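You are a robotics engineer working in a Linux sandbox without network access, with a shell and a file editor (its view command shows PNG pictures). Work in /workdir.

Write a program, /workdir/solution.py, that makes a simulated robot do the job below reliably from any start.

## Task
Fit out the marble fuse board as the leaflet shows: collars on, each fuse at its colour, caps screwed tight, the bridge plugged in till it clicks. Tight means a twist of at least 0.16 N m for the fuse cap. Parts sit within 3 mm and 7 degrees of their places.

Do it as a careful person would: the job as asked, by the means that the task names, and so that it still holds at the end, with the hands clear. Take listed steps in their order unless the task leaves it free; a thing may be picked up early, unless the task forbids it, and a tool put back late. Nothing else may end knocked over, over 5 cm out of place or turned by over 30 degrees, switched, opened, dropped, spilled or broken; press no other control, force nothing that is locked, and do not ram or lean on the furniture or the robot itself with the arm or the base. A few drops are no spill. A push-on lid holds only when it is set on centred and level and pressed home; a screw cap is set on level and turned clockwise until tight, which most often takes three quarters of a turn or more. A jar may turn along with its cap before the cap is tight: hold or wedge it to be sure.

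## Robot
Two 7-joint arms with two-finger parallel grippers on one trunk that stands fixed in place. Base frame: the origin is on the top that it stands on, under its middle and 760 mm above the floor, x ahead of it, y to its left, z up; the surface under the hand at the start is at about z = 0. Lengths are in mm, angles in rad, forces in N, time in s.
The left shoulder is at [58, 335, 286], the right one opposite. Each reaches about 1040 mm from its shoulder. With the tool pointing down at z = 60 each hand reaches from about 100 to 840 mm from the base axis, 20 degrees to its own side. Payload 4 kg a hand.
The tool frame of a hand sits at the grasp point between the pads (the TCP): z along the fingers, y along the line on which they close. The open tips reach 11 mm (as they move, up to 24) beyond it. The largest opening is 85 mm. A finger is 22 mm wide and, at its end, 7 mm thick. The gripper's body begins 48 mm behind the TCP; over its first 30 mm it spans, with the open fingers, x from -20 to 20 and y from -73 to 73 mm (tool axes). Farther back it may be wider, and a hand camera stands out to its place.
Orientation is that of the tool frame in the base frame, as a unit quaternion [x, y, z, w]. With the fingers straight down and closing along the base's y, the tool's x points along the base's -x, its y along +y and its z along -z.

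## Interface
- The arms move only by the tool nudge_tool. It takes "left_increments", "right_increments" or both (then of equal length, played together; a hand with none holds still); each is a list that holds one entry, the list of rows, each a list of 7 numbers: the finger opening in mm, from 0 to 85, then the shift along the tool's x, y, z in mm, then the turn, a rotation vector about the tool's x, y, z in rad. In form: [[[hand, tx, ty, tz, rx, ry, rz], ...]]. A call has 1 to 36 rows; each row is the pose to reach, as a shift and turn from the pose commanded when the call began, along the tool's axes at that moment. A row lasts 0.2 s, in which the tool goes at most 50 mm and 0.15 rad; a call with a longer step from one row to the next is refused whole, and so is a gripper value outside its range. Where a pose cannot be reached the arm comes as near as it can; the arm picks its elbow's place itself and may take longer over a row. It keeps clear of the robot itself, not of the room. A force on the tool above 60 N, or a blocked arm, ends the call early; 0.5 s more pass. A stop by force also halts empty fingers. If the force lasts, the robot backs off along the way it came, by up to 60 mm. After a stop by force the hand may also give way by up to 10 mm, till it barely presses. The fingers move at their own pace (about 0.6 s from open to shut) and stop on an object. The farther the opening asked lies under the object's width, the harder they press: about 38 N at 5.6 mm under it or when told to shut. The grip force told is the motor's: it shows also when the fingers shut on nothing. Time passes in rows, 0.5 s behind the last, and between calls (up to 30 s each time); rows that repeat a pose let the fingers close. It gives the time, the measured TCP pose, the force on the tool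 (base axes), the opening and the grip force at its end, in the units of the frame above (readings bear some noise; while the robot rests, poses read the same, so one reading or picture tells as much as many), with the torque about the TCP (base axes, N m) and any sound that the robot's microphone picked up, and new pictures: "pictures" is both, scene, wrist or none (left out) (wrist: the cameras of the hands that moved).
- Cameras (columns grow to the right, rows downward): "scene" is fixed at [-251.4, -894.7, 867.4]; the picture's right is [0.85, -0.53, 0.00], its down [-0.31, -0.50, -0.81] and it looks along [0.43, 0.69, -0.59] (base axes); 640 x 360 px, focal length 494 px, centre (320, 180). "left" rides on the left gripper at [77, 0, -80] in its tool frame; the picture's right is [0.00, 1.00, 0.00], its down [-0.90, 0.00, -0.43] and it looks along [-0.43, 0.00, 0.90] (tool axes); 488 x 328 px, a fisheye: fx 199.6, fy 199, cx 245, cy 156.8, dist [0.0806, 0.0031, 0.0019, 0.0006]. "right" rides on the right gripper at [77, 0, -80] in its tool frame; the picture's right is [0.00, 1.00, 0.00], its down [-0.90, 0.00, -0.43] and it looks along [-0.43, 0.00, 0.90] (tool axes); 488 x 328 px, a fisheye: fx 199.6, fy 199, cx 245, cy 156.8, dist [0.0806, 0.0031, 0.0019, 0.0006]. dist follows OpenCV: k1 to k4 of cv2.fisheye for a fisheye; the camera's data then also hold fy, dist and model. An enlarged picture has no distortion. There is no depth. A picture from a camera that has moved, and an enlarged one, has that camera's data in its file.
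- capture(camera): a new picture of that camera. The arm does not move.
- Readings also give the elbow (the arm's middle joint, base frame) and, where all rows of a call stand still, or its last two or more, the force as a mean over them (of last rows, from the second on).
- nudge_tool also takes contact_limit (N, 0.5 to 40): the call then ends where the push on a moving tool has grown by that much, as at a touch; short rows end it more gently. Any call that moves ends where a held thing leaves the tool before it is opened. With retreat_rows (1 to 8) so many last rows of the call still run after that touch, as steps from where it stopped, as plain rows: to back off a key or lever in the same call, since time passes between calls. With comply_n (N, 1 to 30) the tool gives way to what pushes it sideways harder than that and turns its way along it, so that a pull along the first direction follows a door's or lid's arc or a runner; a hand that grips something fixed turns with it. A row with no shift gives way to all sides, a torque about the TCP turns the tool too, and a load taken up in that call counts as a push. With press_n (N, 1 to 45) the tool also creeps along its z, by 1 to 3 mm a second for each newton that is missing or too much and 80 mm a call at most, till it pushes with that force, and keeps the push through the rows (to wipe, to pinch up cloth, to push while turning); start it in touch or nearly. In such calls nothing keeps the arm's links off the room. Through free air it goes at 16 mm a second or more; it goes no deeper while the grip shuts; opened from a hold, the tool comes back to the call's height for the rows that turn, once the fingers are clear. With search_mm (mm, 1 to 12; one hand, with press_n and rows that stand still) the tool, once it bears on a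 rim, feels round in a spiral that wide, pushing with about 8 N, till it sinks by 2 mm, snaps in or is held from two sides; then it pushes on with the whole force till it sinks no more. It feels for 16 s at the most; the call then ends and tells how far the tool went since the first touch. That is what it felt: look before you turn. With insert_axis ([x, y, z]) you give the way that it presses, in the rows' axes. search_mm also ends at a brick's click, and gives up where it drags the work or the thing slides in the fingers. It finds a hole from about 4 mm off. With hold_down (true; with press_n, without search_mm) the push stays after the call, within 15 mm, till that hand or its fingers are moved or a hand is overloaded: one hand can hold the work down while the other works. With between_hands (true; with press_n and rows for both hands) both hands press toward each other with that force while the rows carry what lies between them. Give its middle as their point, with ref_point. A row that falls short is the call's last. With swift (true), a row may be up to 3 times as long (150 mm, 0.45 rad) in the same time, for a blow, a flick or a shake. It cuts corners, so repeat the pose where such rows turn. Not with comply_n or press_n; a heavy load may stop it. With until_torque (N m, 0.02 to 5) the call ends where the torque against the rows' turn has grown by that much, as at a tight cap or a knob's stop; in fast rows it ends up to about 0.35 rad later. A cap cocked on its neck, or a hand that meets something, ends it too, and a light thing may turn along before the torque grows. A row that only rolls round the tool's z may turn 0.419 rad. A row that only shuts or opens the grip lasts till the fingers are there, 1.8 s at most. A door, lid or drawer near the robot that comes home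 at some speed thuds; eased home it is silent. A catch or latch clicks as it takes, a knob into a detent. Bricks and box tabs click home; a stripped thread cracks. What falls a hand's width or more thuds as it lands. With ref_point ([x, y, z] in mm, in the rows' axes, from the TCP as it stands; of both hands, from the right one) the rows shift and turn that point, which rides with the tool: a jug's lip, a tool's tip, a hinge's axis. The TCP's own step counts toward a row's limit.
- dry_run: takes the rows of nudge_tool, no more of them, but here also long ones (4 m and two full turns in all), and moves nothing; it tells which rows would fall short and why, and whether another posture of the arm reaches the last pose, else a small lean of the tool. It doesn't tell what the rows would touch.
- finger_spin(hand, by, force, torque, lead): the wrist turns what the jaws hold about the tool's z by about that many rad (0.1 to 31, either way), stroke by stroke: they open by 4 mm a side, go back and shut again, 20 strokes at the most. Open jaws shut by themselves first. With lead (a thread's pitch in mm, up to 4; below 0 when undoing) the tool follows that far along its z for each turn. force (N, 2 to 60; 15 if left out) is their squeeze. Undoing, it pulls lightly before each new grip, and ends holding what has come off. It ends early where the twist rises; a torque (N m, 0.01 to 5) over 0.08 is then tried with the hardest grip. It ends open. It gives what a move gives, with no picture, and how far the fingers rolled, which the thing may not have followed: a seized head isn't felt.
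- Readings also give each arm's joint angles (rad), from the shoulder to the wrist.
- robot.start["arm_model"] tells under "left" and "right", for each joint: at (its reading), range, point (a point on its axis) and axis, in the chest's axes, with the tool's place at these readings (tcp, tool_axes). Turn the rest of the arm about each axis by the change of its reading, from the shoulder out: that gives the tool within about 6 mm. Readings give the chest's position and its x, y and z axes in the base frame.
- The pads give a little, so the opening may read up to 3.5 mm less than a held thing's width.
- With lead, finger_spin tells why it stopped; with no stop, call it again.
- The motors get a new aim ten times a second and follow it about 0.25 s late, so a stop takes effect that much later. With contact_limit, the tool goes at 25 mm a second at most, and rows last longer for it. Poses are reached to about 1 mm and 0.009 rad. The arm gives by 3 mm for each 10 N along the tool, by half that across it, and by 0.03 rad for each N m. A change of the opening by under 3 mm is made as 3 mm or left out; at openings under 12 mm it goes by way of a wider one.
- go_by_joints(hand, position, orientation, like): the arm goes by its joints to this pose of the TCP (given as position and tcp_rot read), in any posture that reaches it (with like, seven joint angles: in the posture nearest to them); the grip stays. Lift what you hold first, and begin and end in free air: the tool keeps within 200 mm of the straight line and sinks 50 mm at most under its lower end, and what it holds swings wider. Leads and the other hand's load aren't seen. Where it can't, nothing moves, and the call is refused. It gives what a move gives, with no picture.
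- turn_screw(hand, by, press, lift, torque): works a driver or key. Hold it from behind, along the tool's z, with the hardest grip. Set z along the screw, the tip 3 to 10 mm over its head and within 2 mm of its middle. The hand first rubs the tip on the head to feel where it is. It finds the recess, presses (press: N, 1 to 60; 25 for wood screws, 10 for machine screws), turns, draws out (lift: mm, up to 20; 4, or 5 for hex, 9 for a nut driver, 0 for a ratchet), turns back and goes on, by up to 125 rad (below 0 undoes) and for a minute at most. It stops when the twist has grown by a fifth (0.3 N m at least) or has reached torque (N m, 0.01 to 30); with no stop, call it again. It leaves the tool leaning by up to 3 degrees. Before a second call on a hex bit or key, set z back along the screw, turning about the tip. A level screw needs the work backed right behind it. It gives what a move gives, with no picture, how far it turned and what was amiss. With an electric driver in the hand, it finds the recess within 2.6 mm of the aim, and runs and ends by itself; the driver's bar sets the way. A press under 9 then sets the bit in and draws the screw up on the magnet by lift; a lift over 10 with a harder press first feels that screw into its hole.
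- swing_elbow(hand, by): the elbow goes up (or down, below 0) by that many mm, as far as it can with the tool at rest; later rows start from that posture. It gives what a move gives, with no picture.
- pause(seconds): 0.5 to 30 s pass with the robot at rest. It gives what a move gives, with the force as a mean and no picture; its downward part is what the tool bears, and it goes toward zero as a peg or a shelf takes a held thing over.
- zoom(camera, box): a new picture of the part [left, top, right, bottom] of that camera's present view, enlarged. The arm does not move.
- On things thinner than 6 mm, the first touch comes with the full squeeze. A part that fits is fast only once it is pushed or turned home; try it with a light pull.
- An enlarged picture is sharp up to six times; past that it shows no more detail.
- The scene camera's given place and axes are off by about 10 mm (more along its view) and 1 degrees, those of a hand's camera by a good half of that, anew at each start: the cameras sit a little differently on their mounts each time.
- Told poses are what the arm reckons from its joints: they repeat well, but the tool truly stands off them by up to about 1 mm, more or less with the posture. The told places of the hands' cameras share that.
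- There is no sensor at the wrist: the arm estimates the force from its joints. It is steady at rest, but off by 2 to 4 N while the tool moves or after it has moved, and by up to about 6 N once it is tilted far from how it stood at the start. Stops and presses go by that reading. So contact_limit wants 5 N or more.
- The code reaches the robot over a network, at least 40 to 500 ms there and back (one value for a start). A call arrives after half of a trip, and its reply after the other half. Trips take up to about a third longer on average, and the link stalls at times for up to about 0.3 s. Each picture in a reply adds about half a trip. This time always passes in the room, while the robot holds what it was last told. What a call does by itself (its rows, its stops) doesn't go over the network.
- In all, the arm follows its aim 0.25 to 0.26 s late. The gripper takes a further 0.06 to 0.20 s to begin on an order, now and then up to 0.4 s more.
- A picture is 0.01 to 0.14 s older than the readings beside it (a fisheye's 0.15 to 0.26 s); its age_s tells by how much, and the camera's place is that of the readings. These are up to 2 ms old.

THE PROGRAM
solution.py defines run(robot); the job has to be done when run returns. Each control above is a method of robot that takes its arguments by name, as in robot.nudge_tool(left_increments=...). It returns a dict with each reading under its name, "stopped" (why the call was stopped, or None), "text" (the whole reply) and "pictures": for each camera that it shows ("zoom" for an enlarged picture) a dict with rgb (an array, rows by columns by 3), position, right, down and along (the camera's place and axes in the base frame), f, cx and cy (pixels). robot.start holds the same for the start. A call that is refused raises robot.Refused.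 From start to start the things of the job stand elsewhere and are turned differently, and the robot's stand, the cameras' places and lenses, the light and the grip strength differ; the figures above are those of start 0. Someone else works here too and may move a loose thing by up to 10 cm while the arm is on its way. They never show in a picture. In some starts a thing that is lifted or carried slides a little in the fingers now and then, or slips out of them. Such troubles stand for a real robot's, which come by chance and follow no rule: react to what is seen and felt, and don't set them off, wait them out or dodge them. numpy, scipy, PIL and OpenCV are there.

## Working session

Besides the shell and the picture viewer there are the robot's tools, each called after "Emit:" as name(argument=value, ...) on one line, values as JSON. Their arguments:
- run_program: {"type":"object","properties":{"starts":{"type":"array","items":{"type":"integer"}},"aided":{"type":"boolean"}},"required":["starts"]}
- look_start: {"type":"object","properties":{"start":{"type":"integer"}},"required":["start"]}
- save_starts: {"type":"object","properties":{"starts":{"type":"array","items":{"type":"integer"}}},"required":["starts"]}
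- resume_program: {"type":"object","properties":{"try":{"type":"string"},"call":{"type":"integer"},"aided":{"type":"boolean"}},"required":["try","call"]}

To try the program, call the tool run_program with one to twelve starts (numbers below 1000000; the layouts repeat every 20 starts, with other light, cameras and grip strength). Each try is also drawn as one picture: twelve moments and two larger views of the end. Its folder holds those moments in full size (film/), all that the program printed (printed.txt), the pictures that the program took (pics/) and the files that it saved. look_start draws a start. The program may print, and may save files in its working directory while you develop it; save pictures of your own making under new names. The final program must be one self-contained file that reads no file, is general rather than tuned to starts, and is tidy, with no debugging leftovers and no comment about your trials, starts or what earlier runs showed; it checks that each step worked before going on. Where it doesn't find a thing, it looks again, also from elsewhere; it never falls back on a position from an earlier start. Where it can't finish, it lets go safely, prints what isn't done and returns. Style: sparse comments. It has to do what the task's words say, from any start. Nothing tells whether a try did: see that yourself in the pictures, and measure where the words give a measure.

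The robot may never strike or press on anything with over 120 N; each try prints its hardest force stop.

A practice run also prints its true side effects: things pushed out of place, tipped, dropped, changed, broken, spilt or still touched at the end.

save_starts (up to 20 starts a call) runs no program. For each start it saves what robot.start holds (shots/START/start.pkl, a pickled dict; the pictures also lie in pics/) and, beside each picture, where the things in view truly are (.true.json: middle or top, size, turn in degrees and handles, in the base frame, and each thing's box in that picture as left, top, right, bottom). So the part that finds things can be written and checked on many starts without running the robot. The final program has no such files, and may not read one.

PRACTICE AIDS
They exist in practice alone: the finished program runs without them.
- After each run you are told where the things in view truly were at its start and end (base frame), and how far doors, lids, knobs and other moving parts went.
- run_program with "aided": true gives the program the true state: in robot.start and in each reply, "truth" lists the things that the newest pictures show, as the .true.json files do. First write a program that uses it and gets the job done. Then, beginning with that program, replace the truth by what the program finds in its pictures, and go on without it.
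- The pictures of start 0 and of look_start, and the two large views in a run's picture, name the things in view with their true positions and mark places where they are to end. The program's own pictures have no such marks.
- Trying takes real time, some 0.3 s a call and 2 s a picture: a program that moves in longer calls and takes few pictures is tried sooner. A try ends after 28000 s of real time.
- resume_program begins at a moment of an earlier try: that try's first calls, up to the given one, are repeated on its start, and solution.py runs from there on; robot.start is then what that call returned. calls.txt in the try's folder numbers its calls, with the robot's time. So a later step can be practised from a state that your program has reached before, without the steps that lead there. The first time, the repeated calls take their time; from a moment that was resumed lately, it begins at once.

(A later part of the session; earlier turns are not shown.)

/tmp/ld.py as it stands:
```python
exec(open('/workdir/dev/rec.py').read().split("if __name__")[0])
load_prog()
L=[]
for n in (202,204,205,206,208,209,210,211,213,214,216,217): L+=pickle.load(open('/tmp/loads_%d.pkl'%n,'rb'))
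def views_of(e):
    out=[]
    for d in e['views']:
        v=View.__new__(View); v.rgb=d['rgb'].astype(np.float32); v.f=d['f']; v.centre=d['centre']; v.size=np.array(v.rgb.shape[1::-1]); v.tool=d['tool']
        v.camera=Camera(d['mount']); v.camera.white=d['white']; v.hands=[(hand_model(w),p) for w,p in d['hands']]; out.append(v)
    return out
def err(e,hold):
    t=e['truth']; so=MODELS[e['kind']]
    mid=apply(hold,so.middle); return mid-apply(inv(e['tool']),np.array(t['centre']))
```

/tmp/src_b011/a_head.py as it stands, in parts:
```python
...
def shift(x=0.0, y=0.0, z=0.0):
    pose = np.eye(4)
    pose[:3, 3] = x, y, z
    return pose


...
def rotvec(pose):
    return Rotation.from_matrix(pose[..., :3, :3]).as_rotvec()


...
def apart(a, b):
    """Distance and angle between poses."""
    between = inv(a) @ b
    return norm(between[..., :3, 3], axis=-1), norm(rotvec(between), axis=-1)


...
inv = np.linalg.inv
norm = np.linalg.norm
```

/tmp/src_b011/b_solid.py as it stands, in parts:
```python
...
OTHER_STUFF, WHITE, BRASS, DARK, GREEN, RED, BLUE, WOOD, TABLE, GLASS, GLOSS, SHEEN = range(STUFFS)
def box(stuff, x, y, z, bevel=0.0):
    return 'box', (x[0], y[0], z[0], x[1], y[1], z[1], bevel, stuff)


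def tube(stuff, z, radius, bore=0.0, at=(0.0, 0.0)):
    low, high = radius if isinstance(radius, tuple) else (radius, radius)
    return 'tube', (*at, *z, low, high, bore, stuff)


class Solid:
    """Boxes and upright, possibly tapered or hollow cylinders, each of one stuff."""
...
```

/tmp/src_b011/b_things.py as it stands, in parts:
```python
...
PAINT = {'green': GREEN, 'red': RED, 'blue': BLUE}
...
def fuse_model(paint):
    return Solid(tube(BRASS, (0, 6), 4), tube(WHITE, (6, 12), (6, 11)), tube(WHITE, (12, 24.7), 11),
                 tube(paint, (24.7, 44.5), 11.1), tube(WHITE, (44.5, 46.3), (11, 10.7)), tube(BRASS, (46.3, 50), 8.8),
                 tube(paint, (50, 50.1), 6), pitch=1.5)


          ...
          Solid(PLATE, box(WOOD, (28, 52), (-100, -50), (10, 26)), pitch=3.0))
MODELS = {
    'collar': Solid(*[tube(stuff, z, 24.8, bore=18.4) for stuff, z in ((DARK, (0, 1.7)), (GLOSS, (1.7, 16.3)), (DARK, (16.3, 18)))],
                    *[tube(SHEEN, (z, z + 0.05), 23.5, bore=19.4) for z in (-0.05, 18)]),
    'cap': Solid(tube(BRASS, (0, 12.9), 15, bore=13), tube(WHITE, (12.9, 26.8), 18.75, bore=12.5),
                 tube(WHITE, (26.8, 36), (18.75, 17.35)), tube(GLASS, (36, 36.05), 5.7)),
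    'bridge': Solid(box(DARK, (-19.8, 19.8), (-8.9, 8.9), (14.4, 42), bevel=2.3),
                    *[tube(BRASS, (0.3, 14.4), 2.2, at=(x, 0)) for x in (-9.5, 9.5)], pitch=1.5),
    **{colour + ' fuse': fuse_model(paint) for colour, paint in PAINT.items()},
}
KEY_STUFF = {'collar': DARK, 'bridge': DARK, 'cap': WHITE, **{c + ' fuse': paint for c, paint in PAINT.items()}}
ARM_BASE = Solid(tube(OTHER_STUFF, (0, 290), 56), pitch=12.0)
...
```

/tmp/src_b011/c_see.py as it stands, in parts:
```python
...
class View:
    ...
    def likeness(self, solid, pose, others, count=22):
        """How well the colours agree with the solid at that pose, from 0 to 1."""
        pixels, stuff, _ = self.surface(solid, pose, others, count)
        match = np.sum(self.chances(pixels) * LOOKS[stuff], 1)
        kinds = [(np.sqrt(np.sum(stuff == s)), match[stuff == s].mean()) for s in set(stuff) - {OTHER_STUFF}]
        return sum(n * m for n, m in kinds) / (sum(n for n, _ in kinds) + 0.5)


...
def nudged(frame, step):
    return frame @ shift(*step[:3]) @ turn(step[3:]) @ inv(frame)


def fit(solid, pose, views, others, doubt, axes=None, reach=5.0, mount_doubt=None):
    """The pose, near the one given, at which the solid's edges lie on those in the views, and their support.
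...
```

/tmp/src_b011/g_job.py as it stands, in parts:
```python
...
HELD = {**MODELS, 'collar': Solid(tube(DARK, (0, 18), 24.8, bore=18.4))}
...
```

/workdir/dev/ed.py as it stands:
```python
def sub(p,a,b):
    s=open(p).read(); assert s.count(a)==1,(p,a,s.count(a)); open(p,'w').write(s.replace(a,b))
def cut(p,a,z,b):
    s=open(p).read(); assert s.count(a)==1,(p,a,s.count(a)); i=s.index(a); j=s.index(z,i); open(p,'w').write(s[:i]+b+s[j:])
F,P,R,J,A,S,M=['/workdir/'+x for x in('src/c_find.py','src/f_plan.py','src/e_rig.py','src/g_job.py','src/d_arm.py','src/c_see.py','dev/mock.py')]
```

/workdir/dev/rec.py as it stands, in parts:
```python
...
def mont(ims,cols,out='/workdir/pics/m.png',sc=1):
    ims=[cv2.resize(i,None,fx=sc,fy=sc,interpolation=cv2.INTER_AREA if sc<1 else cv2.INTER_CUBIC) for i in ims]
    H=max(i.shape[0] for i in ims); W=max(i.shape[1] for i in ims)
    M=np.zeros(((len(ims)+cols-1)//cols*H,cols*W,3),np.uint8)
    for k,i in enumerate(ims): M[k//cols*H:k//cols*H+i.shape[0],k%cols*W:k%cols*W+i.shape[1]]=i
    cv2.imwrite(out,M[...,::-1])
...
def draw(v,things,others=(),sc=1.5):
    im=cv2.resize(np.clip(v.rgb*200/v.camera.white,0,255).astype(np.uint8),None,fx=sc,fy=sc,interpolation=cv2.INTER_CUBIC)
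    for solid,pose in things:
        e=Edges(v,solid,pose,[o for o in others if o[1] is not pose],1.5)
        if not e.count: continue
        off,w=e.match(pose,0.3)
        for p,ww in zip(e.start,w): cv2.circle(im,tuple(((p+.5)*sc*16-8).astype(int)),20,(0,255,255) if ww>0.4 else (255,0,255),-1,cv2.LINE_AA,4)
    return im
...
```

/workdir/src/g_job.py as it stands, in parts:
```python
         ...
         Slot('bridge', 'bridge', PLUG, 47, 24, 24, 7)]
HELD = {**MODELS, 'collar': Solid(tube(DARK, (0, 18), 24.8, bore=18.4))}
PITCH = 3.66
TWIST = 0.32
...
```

View /workdir/pics/m.png

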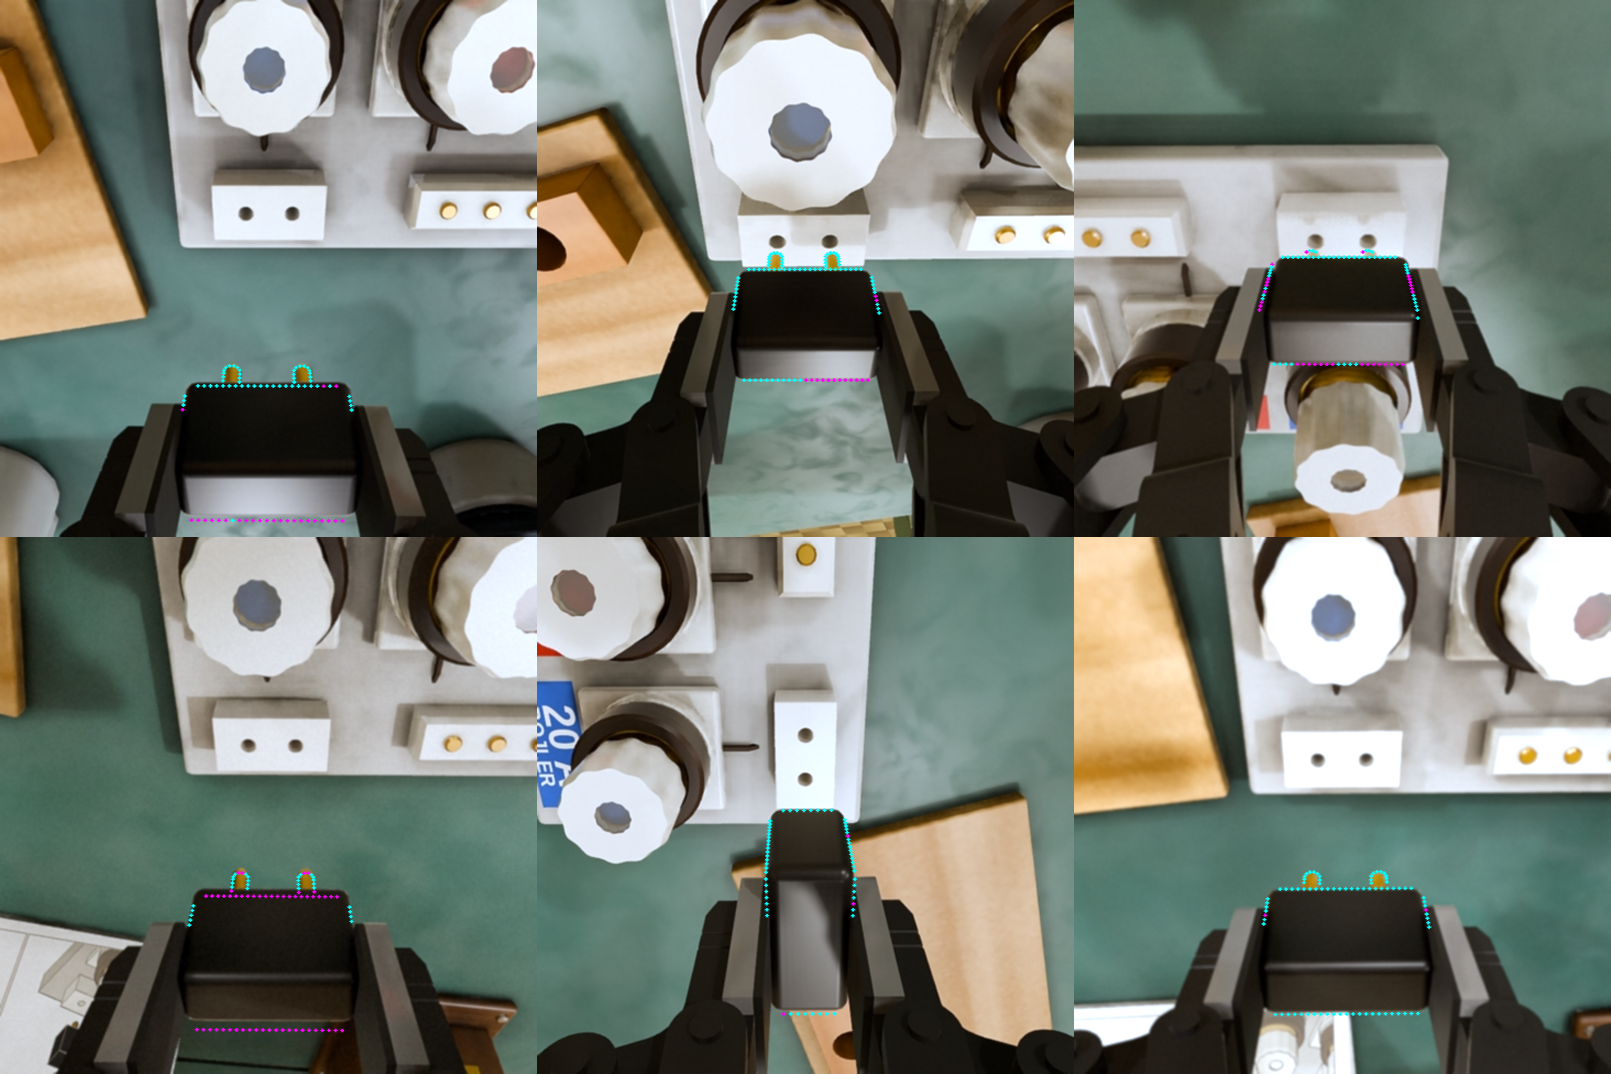

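```bash
cd /workdir; cat > /tmp/ev.py <<'E'
exec(open('/tmp/ld.py').read())
def tilt_of(e,hold): return np.degrees(np.arccos(np.clip((e['tool']@hold)[2,2],-1,1)))
def chain(fn,kinds,verbose=True,perturb=None):
    out=[]; prev=None; rng=np.random.default_rng(1)
    for e in L:
        if not any(k in e['kind'] for k in kinds) or not e['truth']: continue
        same=prev is not None and prev['n']==e['n'] and np.allclose(prev['after'],e['before'])
        given=hold if same else e['before']
        if (int(e['n']),e['k']) in((202,403),(202,409)): prev=None; continue
        g=given
        if perturb:
            T=e['tool']; g=inv(T)@perturb(rng,T)@T@given
        t0=time.time(); score,hold=fn(e['kind'],e['tool'],g,views_of(e)); dt=time.time()-t0; prev=e
        d=err(e,hold); w=e['tool'][:3,:3]@d; dtilt=tilt_of(e,hold)-e['truth']['tilt']
        out.append((*d,norm(w[:2]),abs(w[2]),abs(dtilt),score,dt))
        if verbose and (norm(w[:2])>2.3 or abs(w[2])>3 or abs(dtilt)>5 or score<0.5): print('  ',e['n'],e['k'],e['kind'],len(e['views']),err(e,g).round(1),'->',d.round(1),'tilt %.0f true %d score %.2f'%(tilt_of(e,hold),e['truth']['tilt'],score))
        if perturb: hold=fn(e['kind'],e['tool'],given,views_of(e))[1] if norm(err(e,hold))>3 else hold
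    o=np.array(out); print(kinds,len(o),'mean',o.mean(0).round(2),'max',o[:,3:6].max(0).round(1),'minscore %.2f'%o[:,6].min(),flush=True)
def slid(rng,T): return shift(z=rng.uniform(4,11))
def twisted(rng,T): return nudged(T@shift(z=15),np.r_[0,0,0,0,rng.choice([-1,1])*rng.uniform(.12,.35),0])
E
cat > /tmp/a.py <<'E'
exec(open('/tmp/ev.py').read())
c=1.8
H2=dict(MODELS)
ring=[tube(DARK,(0,c),(24.8-c,24.8),bore=18.7),tube(DARK,(c,18-c),24.8,bore=18.7)]
H2['collar']=Solid(*ring,tube(SHEEN,(18-c,18),(24.8,24.8-c),bore=18.7))
H3=dict(H2); H3['collar']=Solid(*ring,tube(DARK,(18-c,18),(24.8,24.8-c),bore=18.7))
pins=[tube(BRASS,(0.3,14.4),2.2,at=(x,0)) for x in(-9.5,9.5)]
body=box(DARK,(-19.8,19.8),(-8.9,8.9),(14.4,42),bevel=2.3)
H2['bridge']=Solid(body,box(SHEEN,(-18.3,18.3),(-7.4,7.4),(42,42.05),bevel=.01),*pins,pitch=1.5)
H3['bridge']=Solid(box(SHEEN,(-19.8,19.8),(-8.9,8.9),(14.4,42),bevel=2.3),*pins,pitch=1.5)
def make(H):
  def fn(kind,tool,hold,views):
    solid,given=H[kind],tool@hold
    def attempt(slide,twist,doubt):
        start=shift(z=-slide)@nudged(tool@shift(z=15),np.r_[0,0,0,Y*twist])@given
        pose,support=fit(solid,start,views,[],(doubt,1,doubt,.012,doubt/50,.01),axes=tool,reach=2+doubt)
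        far,angle=apart(given@shift(*solid.middle),pose@shift(*solid.middle))
        return np.sqrt(support*np.mean([v.likeness(solid,pose,[]) for v in views]))*np.exp(-.012*far-.2*angle),pose
    tries=[attempt(0,0,1.5),attempt(0,0,4),attempt(5,0,2.5),attempt(10,0,2.5),attempt(-5,0,2.5),attempt(0,.25,2.5),attempt(0,-.25,2.5)]
    s,p=max(tries,key=lambda t:t[0]); return s,inv(tool)@p
  return fn
for H in(H2,H3):
    for k in('collar','bridge'): chain(make(H),[k])
for k in('cap','fuse'): chain(make(H2),[k])
E
python3 /tmp/a.py
```

```text
   204 84 collar 1 [ 0.4 -0.5 -0.6] -> [ 1.   0.2 -1.2] tilt 6 true 0 score 0.77
   205 59 collar 1 [ 1.1 -0.4 -0.6] -> [ 2.6 -0.2 -3.2] tilt 2 true 0 score 0.66
   205 62 collar 1 [ 2.5 -1.1 -2.3] -> [ 2.7 -1.2 -2.8] tilt 2 true 3 score 0.69
   205 75 collar 1 [ 2.3 -0.2 -1.1] -> [ 2.9 -0.3 -4.2] tilt 2 true 0 score 0.65
   205 78 collar 1 [ 2.5 -0.6 -3.6] -> [ 2.  -0.6 -2.8] tilt 6 true 3 score 0.66
   205 80 collar 1 [ 1.7 -0.8 -3. ] -> [ 1.9 -0.8 -3.2] tilt 10 true 7 score 0.67
   206 75 collar 1 [-0.3  0.1 -0. ] -> [ 1.3  0.2 -3.4] tilt 2 true 0 score 0.66
   206 78 collar 1 [ 2.5  0.1 -3.3] -> [ 2.5  0.2 -3.3] tilt 1 true 3 score 0.68
   208 61 collar 1 [ 1.3  0.8 -1. ] -> [ 1.5  0.4 -2.5] tilt 2 true 1 score 0.67
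   208 64 collar 1 [ 1.4  0.9 -1.5] -> [ 1.8  0.9 -1.8] tilt 1 true 1 score 0.69
   208 117 collar 1 [ 1.7 -0.4  0.6] -> [ 1.5 -0.1 -0.3] tilt 6 true 0 score 0.72
   209 61 collar 1 [-0.2  0.9  0.6] -> [ 0.7  1.7 -3.2] tilt 1 true 1 score 0.61
   209 64 collar 1 [ 1.1  1.4 -3. ] -> [ 1.2  1.4 -3.1] tilt 1 true 1 score 0.64
   209 69 collar 1 [ 1.5  1.5 -3.5] -> [ 1.5  1.  -3.8] tilt 16 true 14 score 0.63
   209 71 collar 1 [ 1.2  1.5 -2.5] -> [ 1.4  1.7 -3.1] tilt 2 true 3 score 0.67
   209 74 collar 1 [ 1.6  1.  -3.3] -> [ 1.6  1.  -3.4] tilt 3 true 4 score 0.68
   209 87 collar 1 [ 0.6  0.1 -0.7] -> [ 2.3  0.9 -4.1] tilt 1 true 0 score 0.67
   209 90 collar 1 [ 2.8  0.6 -3.7] -> [ 2.8  0.7 -3.7] tilt 2 true 3 score 0.70
   210 54 collar 1 [ 1.2  1.1 -0. ] -> [ 2.6 -0.1 -2.3] tilt 2 true 1 score 0.65
   210 57 collar 1 [ 2.2 -0.9 -3.1] -> [ 2.3 -0.9 -3.5] tilt 1 true 2 score 0.69
   210 119 collar 1 [ 0.3 -0.5  0.5] -> [ 2.3 -0.6 -2.3] tilt 1 true 1 score 0.65
   210 136 collar 1 [-0.  -0.   0.4] -> [ 1.9 -0.5 -3.2] tilt 0 true 2 score 0.65
   210 139 collar 1 [ 1.8 -0.3 -3.4] -> [ 2.2 -0.2 -3.7] tilt 4 true 5 score 0.69
   210 153 collar 1 [ 0.5  0.1 -0.1] -> [ 2.8 -0.3 -4. ] tilt 0 true 1 score 0.65
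   210 156 collar 1 [ 2.5 -0.8 -3.7] -> [ 2.5 -1.  -4.6] tilt 7 true 3 score 0.68
   210 158 collar 1 [ 3.1 -0.6 -4.9] -> [ 3.  -0.5 -3.8] tilt 16 true 16 score 0.69
   210 160 collar 1 [ 2.7 -0.8 -3.6] -> [ 2.6 -1.  -3.4] tilt 20 true 20 score 0.70
   213 65 collar 1 [ 2.1  0.1 -0.4] -> [ 2.4  0.2 -0.6] tilt 2 true 0 score 0.70
   213 68 collar 1 [ 2.  -0.1 -1.1] -> [ 2.4 -0.  -1.9] tilt 1 true 2 score 0.70
   214 82 collar 1 [ 1.   0.8 -3.3] -> [ 0.8  0.8 -3.2] tilt 0 true 3 score 0.69
   216 103 collar 1 [1.6 0.6 0.1] -> [ 2.4  1.  -1.8] tilt 3 true 0 score 0.65
   216 106 collar 1 [ 1.3  1.2 -1.6] -> [ 1.5  1.3 -1.8] tilt 3 true 0 score 0.65
   216 111 collar 1 [ 2.4  1.1 -1.7] -> [ 2.4  0.4 -3.8] tilt 15 true 18 score 0.62
   216 114 collar 1 [ 1.9  0.3 -4.4] -> [ 1.9  0.4 -3.5] tilt 14 true 13 score 0.69
   216 116 collar 1 [ 2.5  0.6 -2.9] -> [ 2.3  0.5 -2.7] tilt 11 true 10 score 0.71
   216 118 collar 1 [ 2.2  1.3 -3.5] -> [ 2.2  1.3 -3.5] tilt 8 true 7 score 0.71
   217 72 collar 1 [0.5 0.3 1. ] -> [ 1.6  0.2 -0.3] tilt 6 true 0 score 0.75
['collar'] 87 mean [ 1.23  0.25 -1.67  1.7   1.6   1.56  0.68  0.16] max [3.7 4.7 6.1] minscore 0.60
   214 316 bridge 1 [-0.7 -0.2  0.4] -> [-1.8 -0.2  2.9] tilt 0 true 2 score 0.85
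   217 314 bridge 1 [ 0.2  0.1 -0.6] -> [ 3.1  1.  -5.2] tilt 1 true 3 score 0.70
   217 316 bridge 1 [ 3.   1.8 -5.3] -> [ 2.8  1.7 -4.8] tilt 1 true 3 score 0.75
['bridge'] 46 mean [-0.13  0.15  0.65  1.04  1.14  1.23  0.8   0.17] max [3.2 5.3 3.4] minscore 0.65
   205 75 collar 1 [ 2.3 -0.2 -1.1] -> [ 2.  -0.2 -0.3] tilt 5 true 0 score 0.65
   216 116 collar 1 [0.1 0.4 2.5] -> [1.  0.4 1.4] tilt 4 true 10 score 0.63
['collar'] 87 mean [0.43 0.14 0.13 0.9  0.55 1.43 0.78 0.13] max [2.  2.7 6. ] minscore 0.59
   202 448 bridge 1 [ 0.1 -0.3  0.8] -> [-0.  -0.   0.9] tilt 14 true 1 score 0.75
   202 451 bridge 1 [-0.7  0.4  0.2] -> [-0.7  0.5  0.1] tilt 14 true 1 score 0.80
   205 412 bridge 1 [ 0.9 -0.3  0.3] -> [ 2.9 -1.  -3.4] tilt 0 true 1 score 0.66
   214 316 bridge 1 [-0.7 -0.2  0.4] -> [-1.8 -0.2  2.9] tilt 1 true 2 score 0.84
   217 314 bridge 1 [-0.1  0.  -0.1] -> [ 3.1  1.  -5.3] tilt 1 true 3 score 0.67
   217 316 bridge 1 [ 3.   1.8 -5.3] -> [ 2.9  1.7 -4.8] tilt 1 true 3 score 0.71
['bridge'] 46 mean [-0.09  0.13  0.55  1.08  1.15  1.74  0.78  0.15] max [ 3.2  5.4 12.8] minscore 0.66
   202 179 cap 1 [-0.  -0.5 -0. ] -> [-2.   0.2  2.3] tilt 1 true 1 score 0.67
   202 257 cap 2 [ 0.6 -0.4 -0.1] -> [-1.   0.6  3.1] tilt 81 true 81 score 0.54
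   208 220 cap 1 [-0.3 -0.7  0.3] -> [-1.9 -0.3  2.8] tilt 1 true 1 score 0.68
   209 182 cap 1 [ 0.4 -0.4  0. ] -> [-2.2 -0.1  2. ] tilt 2 true 1 score 0.63
   211 157 cap 1 [-2.3  0.6  2.7] -> [-2.4  0.6  2.7] tilt 0 true 2 score 0.61
   211 192 cap 1 [-1.6  1.2  1.1] -> [-2.2  0.8  1.8] tilt 0 true 2 score 0.66
   213 236 cap 1 [-0.  -0.6  1.9] -> [-1.9 -0.6  2.6] tilt 3 true 2 score 0.63
   217 177 cap 1 [-0.6  0.5  0.1] -> [-2.   0.9  1.4] tilt 2 true 0 score 0.63
   217 212 cap 1 [-0.1  0.8 -0.3] -> [-2.1  0.6  1.3] tilt 2 true 0 score 0.66
   217 215 cap 1 [-2.9  0.7  1.3] -> [-2.6  0.8  1. ] tilt 1 true 1 score 0.65
['cap'] 77 mean [-0.89  0.23  1.33  1.42  1.17  1.17  0.67  0.13] max [3.3 2.4 4.3] minscore 0.54
   216 150 red fuse 1 [ 1.8  1.4 -0.8] -> [ 1.8  1.5 -0.7] tilt 0 true 0 score 0.62
['fuse'] 72 mean [0.54 0.09 0.36 0.88 0.55 0.45 0.72 0.18] max [2.4 1.7 1. ] minscore 0.60
```

```bash
cd /workdir; cat > /tmp/a.py <<'E'
exec(open('/tmp/ev.py').read())
def true_hold(e):
    hold=e['before'].copy(); hold[:3,3]-=err(e,hold); return hold
ims=[]
for n,k in ((202,179),(208,220),(211,154),(217,212),(202,214),(216,183)):
    e=[e for e in L if int(e['n'])==n and e['k']==k][0]; v=views_of(e)[0]
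    ims.append(draw(v,[(HELD[e['kind']],e['tool']@true_hold(e))],sc=2.2)[400:1000,240:840])
mont(ims,3,sc=.85)
def ok(e): return e['truth'] and len(e['views'])==1 and e['truth']['tilt']<=1 and tilt_of(e,e['before'])<1
C=[(e,views_of(e)) for e in L if e['kind']=='cap' and ok(e)]
def test(solid,C):
    E=[];S=[];Tl=[]
    for e,vs in C:
        tool=e['tool']; p0=tool@true_hold(e)
        pose,sup=fit(solid,p0,vs,[],(2,1,2,.012,2/50,.01),axes=tool,reach=4)
        E.append(err(e,inv(tool)@pose)); S.append(sup); Tl.append(rotvec(inv(tool)@pose@inv(p0)@tool)[1])
    return np.mean(E,0),np.std(E,0),'sup %.3f'%np.mean(S),'tilt %.3f %.3f'%(np.mean(Tl),np.std(Tl))
def cap(r,rt,z0,z1):
    return Solid(tube(BRASS,(0,z0),15,bore=13),tube(WHITE,(z0,z1),r,bore=12.5),tube(WHITE,(z1,36),(r,rt)),tube(GLASS,(36,36.05),5.7))
print(len(C),'old',*test(HELD['cap'],C))
for r,rt,z0,z1 in itertools.product((18.2,18.5,18.75),(16.4,16.9,17.35),(12.9,),(26.8,32)):
    print(r,rt,z0,z1,*test(cap(r,rt,z0,z1),C))
E
python3 /tmp/a.py
```

```text
47 old [-0.71  0.25  1.23] [0.83 0.55 0.88] sup 0.670 tilt -0.012 0.025
18.2 16.4 12.9 26.8 [ 0.96  0.25 -1.18] [1.17 0.52 1.36] sup 0.626 tilt -0.032 0.029
18.2 16.4 12.9 32 [ 0.33  0.25 -0.33] [1.12 0.54 1.22] sup 0.608 tilt -0.028 0.031
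18.2 16.9 12.9 26.8 [ 0.28  0.26 -0.05] [1.26 0.53 1.29] sup 0.636 tilt -0.017 0.030
18.2 16.9 12.9 32 [-0.04  0.26  0.33] [1.2  0.54 1.13] sup 0.615 tilt -0.017 0.029
18.2 17.35 12.9 26.8 [-0.49  0.28  1.11] [1.3  0.55 1.18] sup 0.630 tilt -0.005 0.030
18.2 17.35 12.9 32 [-0.52  0.29  1.13] [1.35 0.56 1.28] sup 0.620 tilt -0.004 0.030
18.5 16.4 12.9 26.8 [ 0.65  0.2  -0.89] [0.99 0.52 1.1 ] sup 0.652 tilt -0.034 0.026
18.5 16.4 12.9 32 [0.05 0.21 0.  ] [0.92 0.52 1.05] sup 0.635 tilt -0.029 0.031
18.5 16.9 12.9 26.8 [0.08 0.24 0.07] [0.98 0.52 1.09] sup 0.655 tilt -0.021 0.027
18.5 16.9 12.9 32 [-0.24  0.23  0.55] [0.92 0.53 0.98] sup 0.638 tilt -0.019 0.028
18.5 17.35 12.9 26.8 [-0.55  0.26  1.12] [0.98 0.54 0.93] sup 0.652 tilt -0.008 0.028
18.5 17.35 12.9 32 [-0.67  0.25  1.2 ] [0.97 0.54 0.93] sup 0.633 tilt -0.010 0.027
18.75 16.4 12.9 26.8 [ 0.21  0.2  -0.51] [0.83 0.52 1.01] sup 0.664 tilt -0.039 0.022
18.75 16.4 12.9 32 [-0.24  0.15  0.25] [0.85 0.55 1.15] sup 0.650 tilt -0.033 0.026
18.75 16.9 12.9 26.8 [-0.16  0.22  0.25] [0.85 0.53 1.  ] sup 0.674 tilt -0.025 0.023
18.75 16.9 12.9 32 [-0.55  0.19  0.84] [0.79 0.51 0.96] sup 0.660 tilt -0.022 0.026
18.75 17.35 12.9 26.8 [-0.71  0.25  1.23] [0.83 0.55 0.88] sup 0.670 tilt -0.012 0.025
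18.75 17.35 12.9 32 [-0.89  0.24  1.45] [0.78 0.54 0.77] sup 0.655 tilt -0.012 0.026
```

View /workdir/pics/m.png

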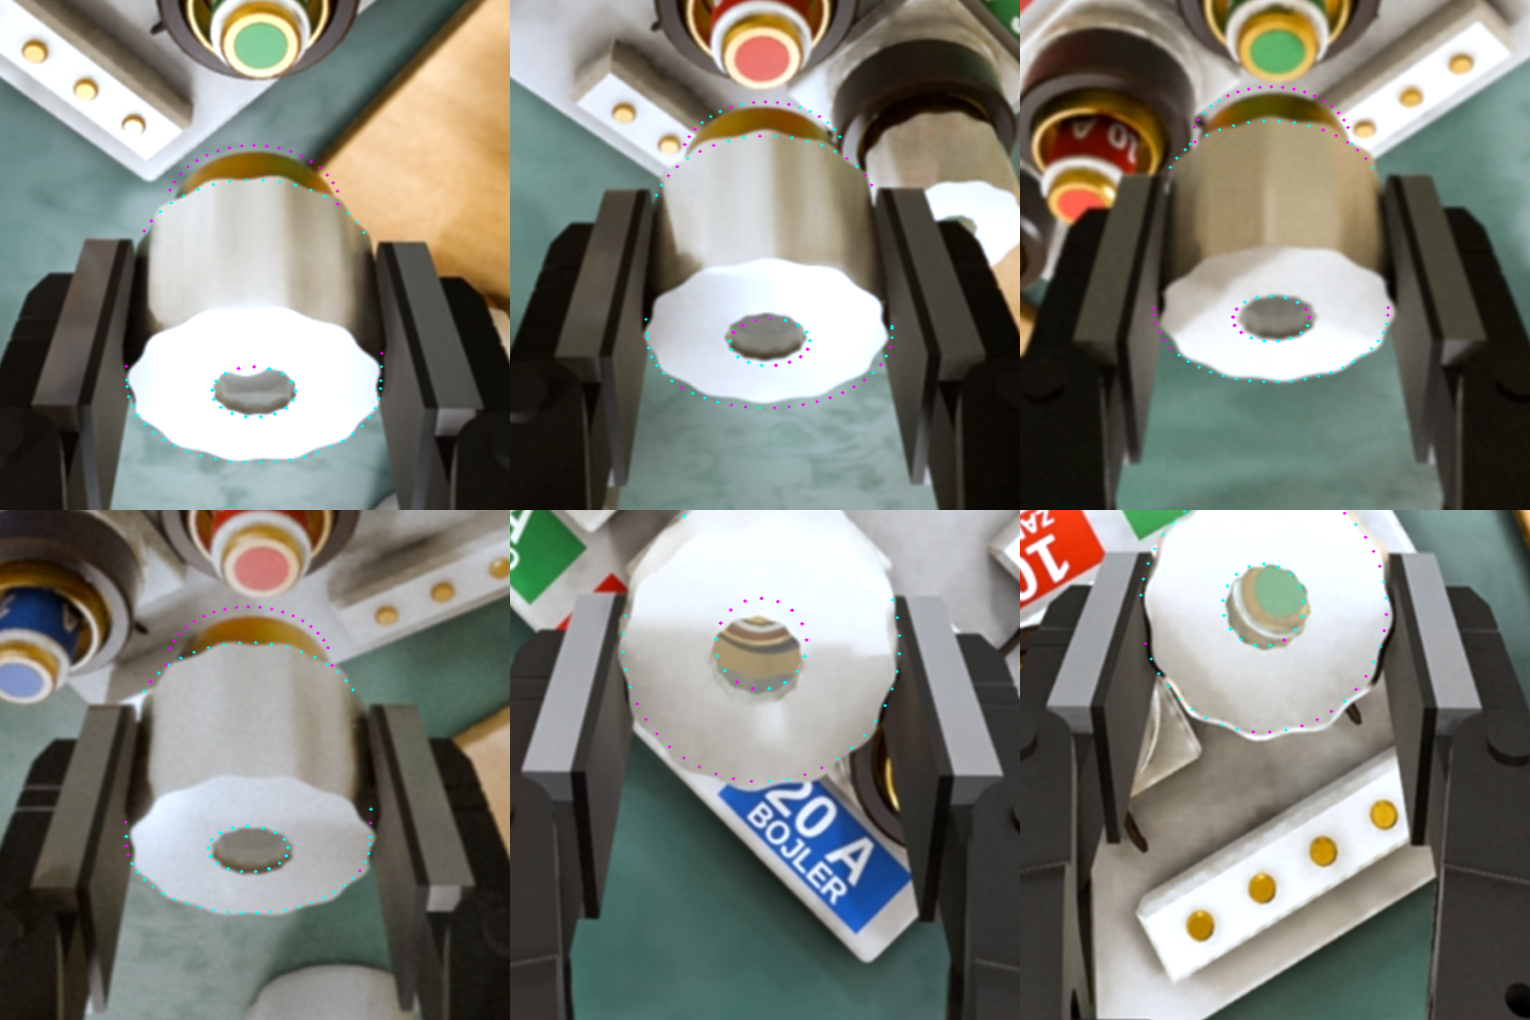

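```bash
cd /workdir; cat > /tmp/b.py <<'E'
src=open('/tmp/a.py').read()
exec(src[:src.index('ims=[]')]); exec(src[src.index('def ok(e)'):src.index('def cap(')])
def cap(rb,r,rt): return Solid(tube(BRASS,(0,12.9),(rb,15),bore=12.5),tube(WHITE,(12.9,26.8),r,bore=12.5),tube(WHITE,(26.8,36),(r,rt)),tube(GLASS,(36,36.05),5.7))
for rb,r,rt in itertools.product((13.4,13.9,14.4),(18.75,),(17.1,17.35)): print(rb,r,rt,*test(cap(rb,r,rt),C))
E
python3 /tmp/b.py
```

```text
13.4 18.75 17.1 [0.31 0.23 0.09] [0.52 0.52 0.61] sup 0.713 tilt -0.002 0.013
13.4 18.75 17.35 [0.06 0.25 0.6 ] [0.54 0.53 0.64] sup 0.712 tilt 0.006 0.014
13.9 18.75 17.1 [0.07 0.23 0.28] [0.55 0.52 0.66] sup 0.708 tilt -0.008 0.015
13.9 18.75 17.35 [-0.2   0.25  0.81] [0.54 0.53 0.64] sup 0.708 tilt -0.001 0.017
14.4 18.75 17.1 [-0.17  0.23  0.48] [0.67 0.52 0.76] sup 0.696 tilt -0.014 0.019
14.4 18.75 17.35 [-0.45  0.25  1.02] [0.65 0.53 0.7 ] sup 0.695 tilt -0.006 0.021
```

```bash
cd /workdir; cat > /tmp/e1.py <<'E'
exec(open('/workdir/dev/ed.py').read())
T='/workdir/src/b_things.py'
sub(T,"""    'cap': Solid(tube(BRASS, (0, 12.9), 15, bore=13), tube(WHITE, (12.9, 26.8), 18.75, bore=12.5),
                 tube(WHITE, (26.8, 36), (18.75, 17.35)), tube(GLASS, (36, 36.05), 5.7)),
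    'bridge': Solid(box(DARK, (-19.8, 19.8), (-8.9, 8.9), (14.4, 42), bevel=2.3),
                    *[tube(BRASS, (0.3, 14.4), 2.2, at=(x, 0)) for x in (-9.5, 9.5)], pitch=1.5),
    **{colour + ' fuse': fuse_model(paint) for colour, paint in PAINT.items()},
}
""","""    'cap': Solid(tube(BRASS, (0, 12.9), (13.7, 15), bore=12.5), tube(WHITE, (12.9, 26.8), 18.75, bore=12.5),
                 tube(WHITE, (26.8, 36), (18.75, 17.15)), tube(GLASS, (36, 36.05), 5.7)),
    'bridge': Solid(*BRIDGE, pitch=1.5),
    **{colour + ' fuse': fuse_model(paint) for colour, paint in PAINT.items()},
}
CLOSE_UP = {
    **MODELS,
    'collar': Solid(*[tube(DARK, z, r, bore=18.7) for z, r in (((0, 1.8), (23, 24.8)), ((1.8, 16.2), 24.8), ((16.2, 18), (24.8, 23)))]),
    'bridge': Solid(*BRIDGE, box(SHEEN, (-18.3, 18.3), (-7.4, 7.4), (42, 42.05), bevel=0.01), pitch=1.5),
}
""")
sub(T,"MODELS = {\n","""BRIDGE = (box(DARK, (-19.8, 19.8), (-8.9, 8.9), (14.4, 42), bevel=2.3),
          *[tube(BRASS, (0.3, 14.4), 2.2, at=(x, 0)) for x in (-9.5, 9.5)])
MODELS = {
""")
sub(J,"HELD = {**MODELS, 'collar': Solid(tube(DARK, (0, 18), 24.8, bore=18.4))}\n","")
s=open(J).read().replace('HELD[','CLOSE_UP['); open(J,'w').write(s)
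E
python3 /tmp/e1.py
cat > /tmp/a.py <<'E'
exec(open('/tmp/ev.py').read())
def fn(kind,tool,hold,views):
    solid,given=CLOSE_UP[kind],tool@hold
    def attempt(slide,twist,doubt):
        start=shift(z=-slide)@nudged(tool@shift(z=15),np.r_[0,0,0,Y*twist])@given
        pose,support=fit(solid,start,views,[],(doubt,1,doubt,.012,doubt/50,.01),axes=tool,reach=2+doubt)
        far,angle=apart(given@shift(*solid.middle),pose@shift(*solid.middle))
        return np.sqrt(support*np.mean([v.likeness(solid,pose,[]) for v in views]))*np.exp(-.012*far-.2*angle),pose
    tries=[attempt(0,0,1.5),attempt(0,0,4),attempt(5,0,2.5),attempt(10,0,2.5),attempt(-5,0,2.5),attempt(0,.25,2.5),attempt(0,-.25,2.5)]
    s,p=max(tries,key=lambda t:t[0]); return s,inv(tool)@p
chain(fn,['cap'])
for p in(slid,twisted):
    print(p.__name__)
    for k in('collar','bridge','cap','fuse'): chain(fn,[k],perturb=p)
E
python3 /tmp/a.py
```

```text
   204 203 cap 1 [ 3.   0.4 -1.2] -> [-2.   0.1 -0.3] tilt 0 true 6 score 0.67
['cap'] 77 mean [0.01 0.19 0.35 0.73 0.61 0.91 0.71 0.13] max [2.1 2.2 5.8] minscore 0.57
slid
   210 136 collar 1 [-2.8 -0.  -6.7] -> [-4.6 -0.5  9.6] tilt 3 true 2 score 0.59
   216 111 collar 1 [-3.1  0.2 -7.9] -> [ 3.1  1.1 -1.1] tilt 8 true 18 score 0.52
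['collar'] 87 mean [ 0.54  0.15 -0.13  1.07  0.64  1.42  0.71  0.13] max [7.8 7.3 9.7] minscore 0.52
   202 439 bridge 2 [ -5.8  -4.4 -11.9] -> [ 0.3 -0.4 -5.8] tilt 60 true 65 score 0.41
   204 301 bridge 1 [ 0.  -0.1 -8.2] -> [ 4.5 -0.8 -7.9] tilt 13 true 2 score 0.76
   209 340 bridge 1 [-0.3  1.  -9.1] -> [ 4.3  1.  -7.2] tilt 12 true 2 score 0.74
   210 364 bridge 1 [ 0.8  0.3 -6.4] -> [ 2.9  0.3 -4.7] tilt 4 true 2 score 0.82
   213 353 bridge 1 [ 1.7 -0.2 -9.8] -> [ 3.6  1.7 -3.7] tilt 9 true 0 score 0.71
   217 312 bridge 1 [-0.   1.  -5.5] -> [ 3.   2.  -4.8] tilt 1 true 2 score 0.73
   217 314 bridge 1 [  3.1   0.9 -14.5] -> [  6.8  -0.2 -11. ] tilt 1 true 3 score 0.71
   217 316 bridge 1 [  3.5   1.6 -13.1] -> [  7.1   0.5 -11.9] tilt 1 true 3 score 0.70
['bridge'] 46 mean [ 0.6   0.18 -0.6   1.51  1.9   1.93  0.74  0.17] max [ 6.6 12.2 10.7] minscore 0.41
   202 267 cap 1 [  2.8   0.1 -12.2] -> [-0.9 -0.1  1.3] tilt 3 true 0 score 0.49
   216 183 cap 1 [ 3.3  1.3 -4.4] -> [ 1.6  0.9 -2.9] tilt 0 true 1 score 0.75
   216 186 cap 1 [ 3.6  0.3 -6.3] -> [ 3.6  0.5 -2.5] tilt 7 true 1 score 0.71
['cap'] 77 mean [0.25 0.18 0.14 0.74 0.74 0.95 0.65 0.13] max [2.1 4.1 5.6] minscore 0.49
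   204 119 green fuse 1 [ 3.3  0.3 -8.8] -> [ 1.4  0.1 -2.7] tilt 1 true 0 score 0.63
   204 149 blue fuse 1 [ 4.1 -0.2 -8.1] -> [ 1.9  0.1 -2.4] tilt 0 true 1 score 0.62
   216 150 red fuse 1 [ 0.1  1.4 -9.8] -> [ 1.9  1.5 -0.9] tilt 0 true 0 score 0.56
['fuse'] 72 mean [ 0.91  0.09 -0.29  1.09  0.69  0.41  0.65  0.18] max [2.5 3.  1. ] minscore 0.54
twisted
   202 80 collar 1 [0.4 0.  0.8] -> [ 0.4  0.1 -0.2] tilt 7 true 2 score 0.80
   204 84 collar 1 [ 2.6 -0.5 -0.8] -> [ 1.4  0.2 -1.6] tilt 11 true 0 score 0.80
   205 62 collar 1 [ 0.4 -1.1 -0.2] -> [-5.6 -1.1 11.9] tilt 6 true 3 score 0.58
   209 90 collar 1 [1.6 0.4 0.1] -> [ 3.3  1.2 -1.8] tilt 12 true 3 score 0.63
   214 79 collar 1 [-1.1 -0.4  0.2] -> [-4.8  0.2  9.3] tilt 8 true 0 score 0.58
   214 84 collar 1 [ 1.  -0.1 -0.2] -> [1.  0.2 0.6] tilt 17 true 11 score 0.61
   216 103 collar 1 [ 0.2  0.6 -0.4] -> [-2.8 -1.4  5.6] tilt 5 true 0 score 0.62
   216 111 collar 1 [ 2.3 -0.1  1.8] -> [ 3.3  1.2 -1.3] tilt 8 true 18 score 0.55
   216 114 collar 1 [-2.9  0.2  1.4] -> [-1.4  0.3  1.5] tilt 24 true 13 score 0.58
   216 116 collar 1 [-2.3  0.5  1.2] -> [-1.   0.6  2.3] tilt 21 true 10 score 0.58
   216 118 collar 1 [-3.1  1.4  0.1] -> [-5.6  1.9  8.8] tilt 16 true 7 score 0.55
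['collar'] 87 mean [0.2  0.15 0.54 1.29 0.95 2.2  0.73 0.14] max [ 7.6 10.9 11. ] minscore 0.55
   202 439 bridge 2 [-3.3  0.1 -7.7] -> [-0.3 -0.6 -3.1] tilt 54 true 65 score 0.50
   202 451 bridge 1 [-4.2  0.5  0.6] -> [-0.8  0.6  0.3] tilt 14 true 1 score 0.82
   205 412 bridge 1 [-1.4 -0.3  0.2] -> [-0.4 -0.5  1.9] tilt 9 true 1 score 0.81
   206 307 bridge 1 [-5.3 -0.6 -1.7] -> [-1.5  0.6  0.4] tilt 11 true 5 score 0.76
   206 310 bridge 1 [-7.1  0.5  1.2] -> [-3.9  0.2  5.2] tilt 36 true 4 score 0.77
   208 384 bridge 1 [-4.4  0.3  0.9] -> [-0.6  0.4  1.6] tilt 9 true 1 score 0.82
   209 340 bridge 1 [-2.9  0.9 -0.1] -> [-6.7  1.  -1.8] tilt 26 true 2 score 0.76
   210 364 bridge 1 [-3.7  0.2 -1.3] -> [-1.7  0.5 -4.9] tilt 18 true 2 score 0.86
   213 353 bridge 1 [-0.7 -0.2 -0.8] -> [ 3.9 -1.3 -4.2] tilt 10 true 0 score 0.70
   217 309 bridge 1 [-3.6 -0.  -0.3] -> [-3.  -0.8 -6.7] tilt 31 true 1 score 0.73
   217 314 bridge 1 [-2.  -0.1 -0.3] -> [ 6.1 -0.2 -9.8] tilt 6 true 3 score 0.66
   217 316 bridge 1 [ 2.   1.9 -4. ] -> [ 5.4  0.6 -8.7] tilt 8 true 3 score 0.70
['bridge'] 46 mean [-0.16  0.09 -0.1   1.52  1.7   4.53  0.75  0.18] max [ 6.8 10.  31.8] minscore 0.50
   202 257 cap 2 [ 1.5 -0.4 -0.7] -> [-1.2  0.3  2.4] tilt 83 true 81 score 0.55
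   204 206 cap 1 [-2.9  0.3 -2. ] -> [-2.9  0.3 -1. ] tilt 3 true 4 score 0.68
   216 183 cap 1 [-2.   1.3  0.3] -> [-1.2  0.6 -2.1] tilt 6 true 1 score 0.73
   216 186 cap 1 [-3.1  0.2 -2.7] -> [-1.   0.5 -4.4] tilt 10 true 1 score 0.68
   217 248 cap 1 [-1.8 -0.3 -0.6] -> [-3.  -0.4 -0.5] tilt 8 true 0 score 0.66
['cap'] 77 mean [-0.07  0.2   0.32  0.8   0.6   1.05  0.66  0.14] max [3.3 3.1 8.8] minscore 0.54
   204 152 blue fuse 1 [-3.7  0.  -2. ] -> [-1.  -0.  -2.4] tilt 7 true 1 score 0.62
   216 150 red fuse 1 [-2.6  1.4 -0.8] -> [ 1.8  1.5 -0.8] tilt 0 true 0 score 0.57
['fuse'] 72 mean [0.47 0.09 0.39 0.86 0.66 0.56 0.65 0.15] max [2.4 1.9 6.4] minscore 0.54
```

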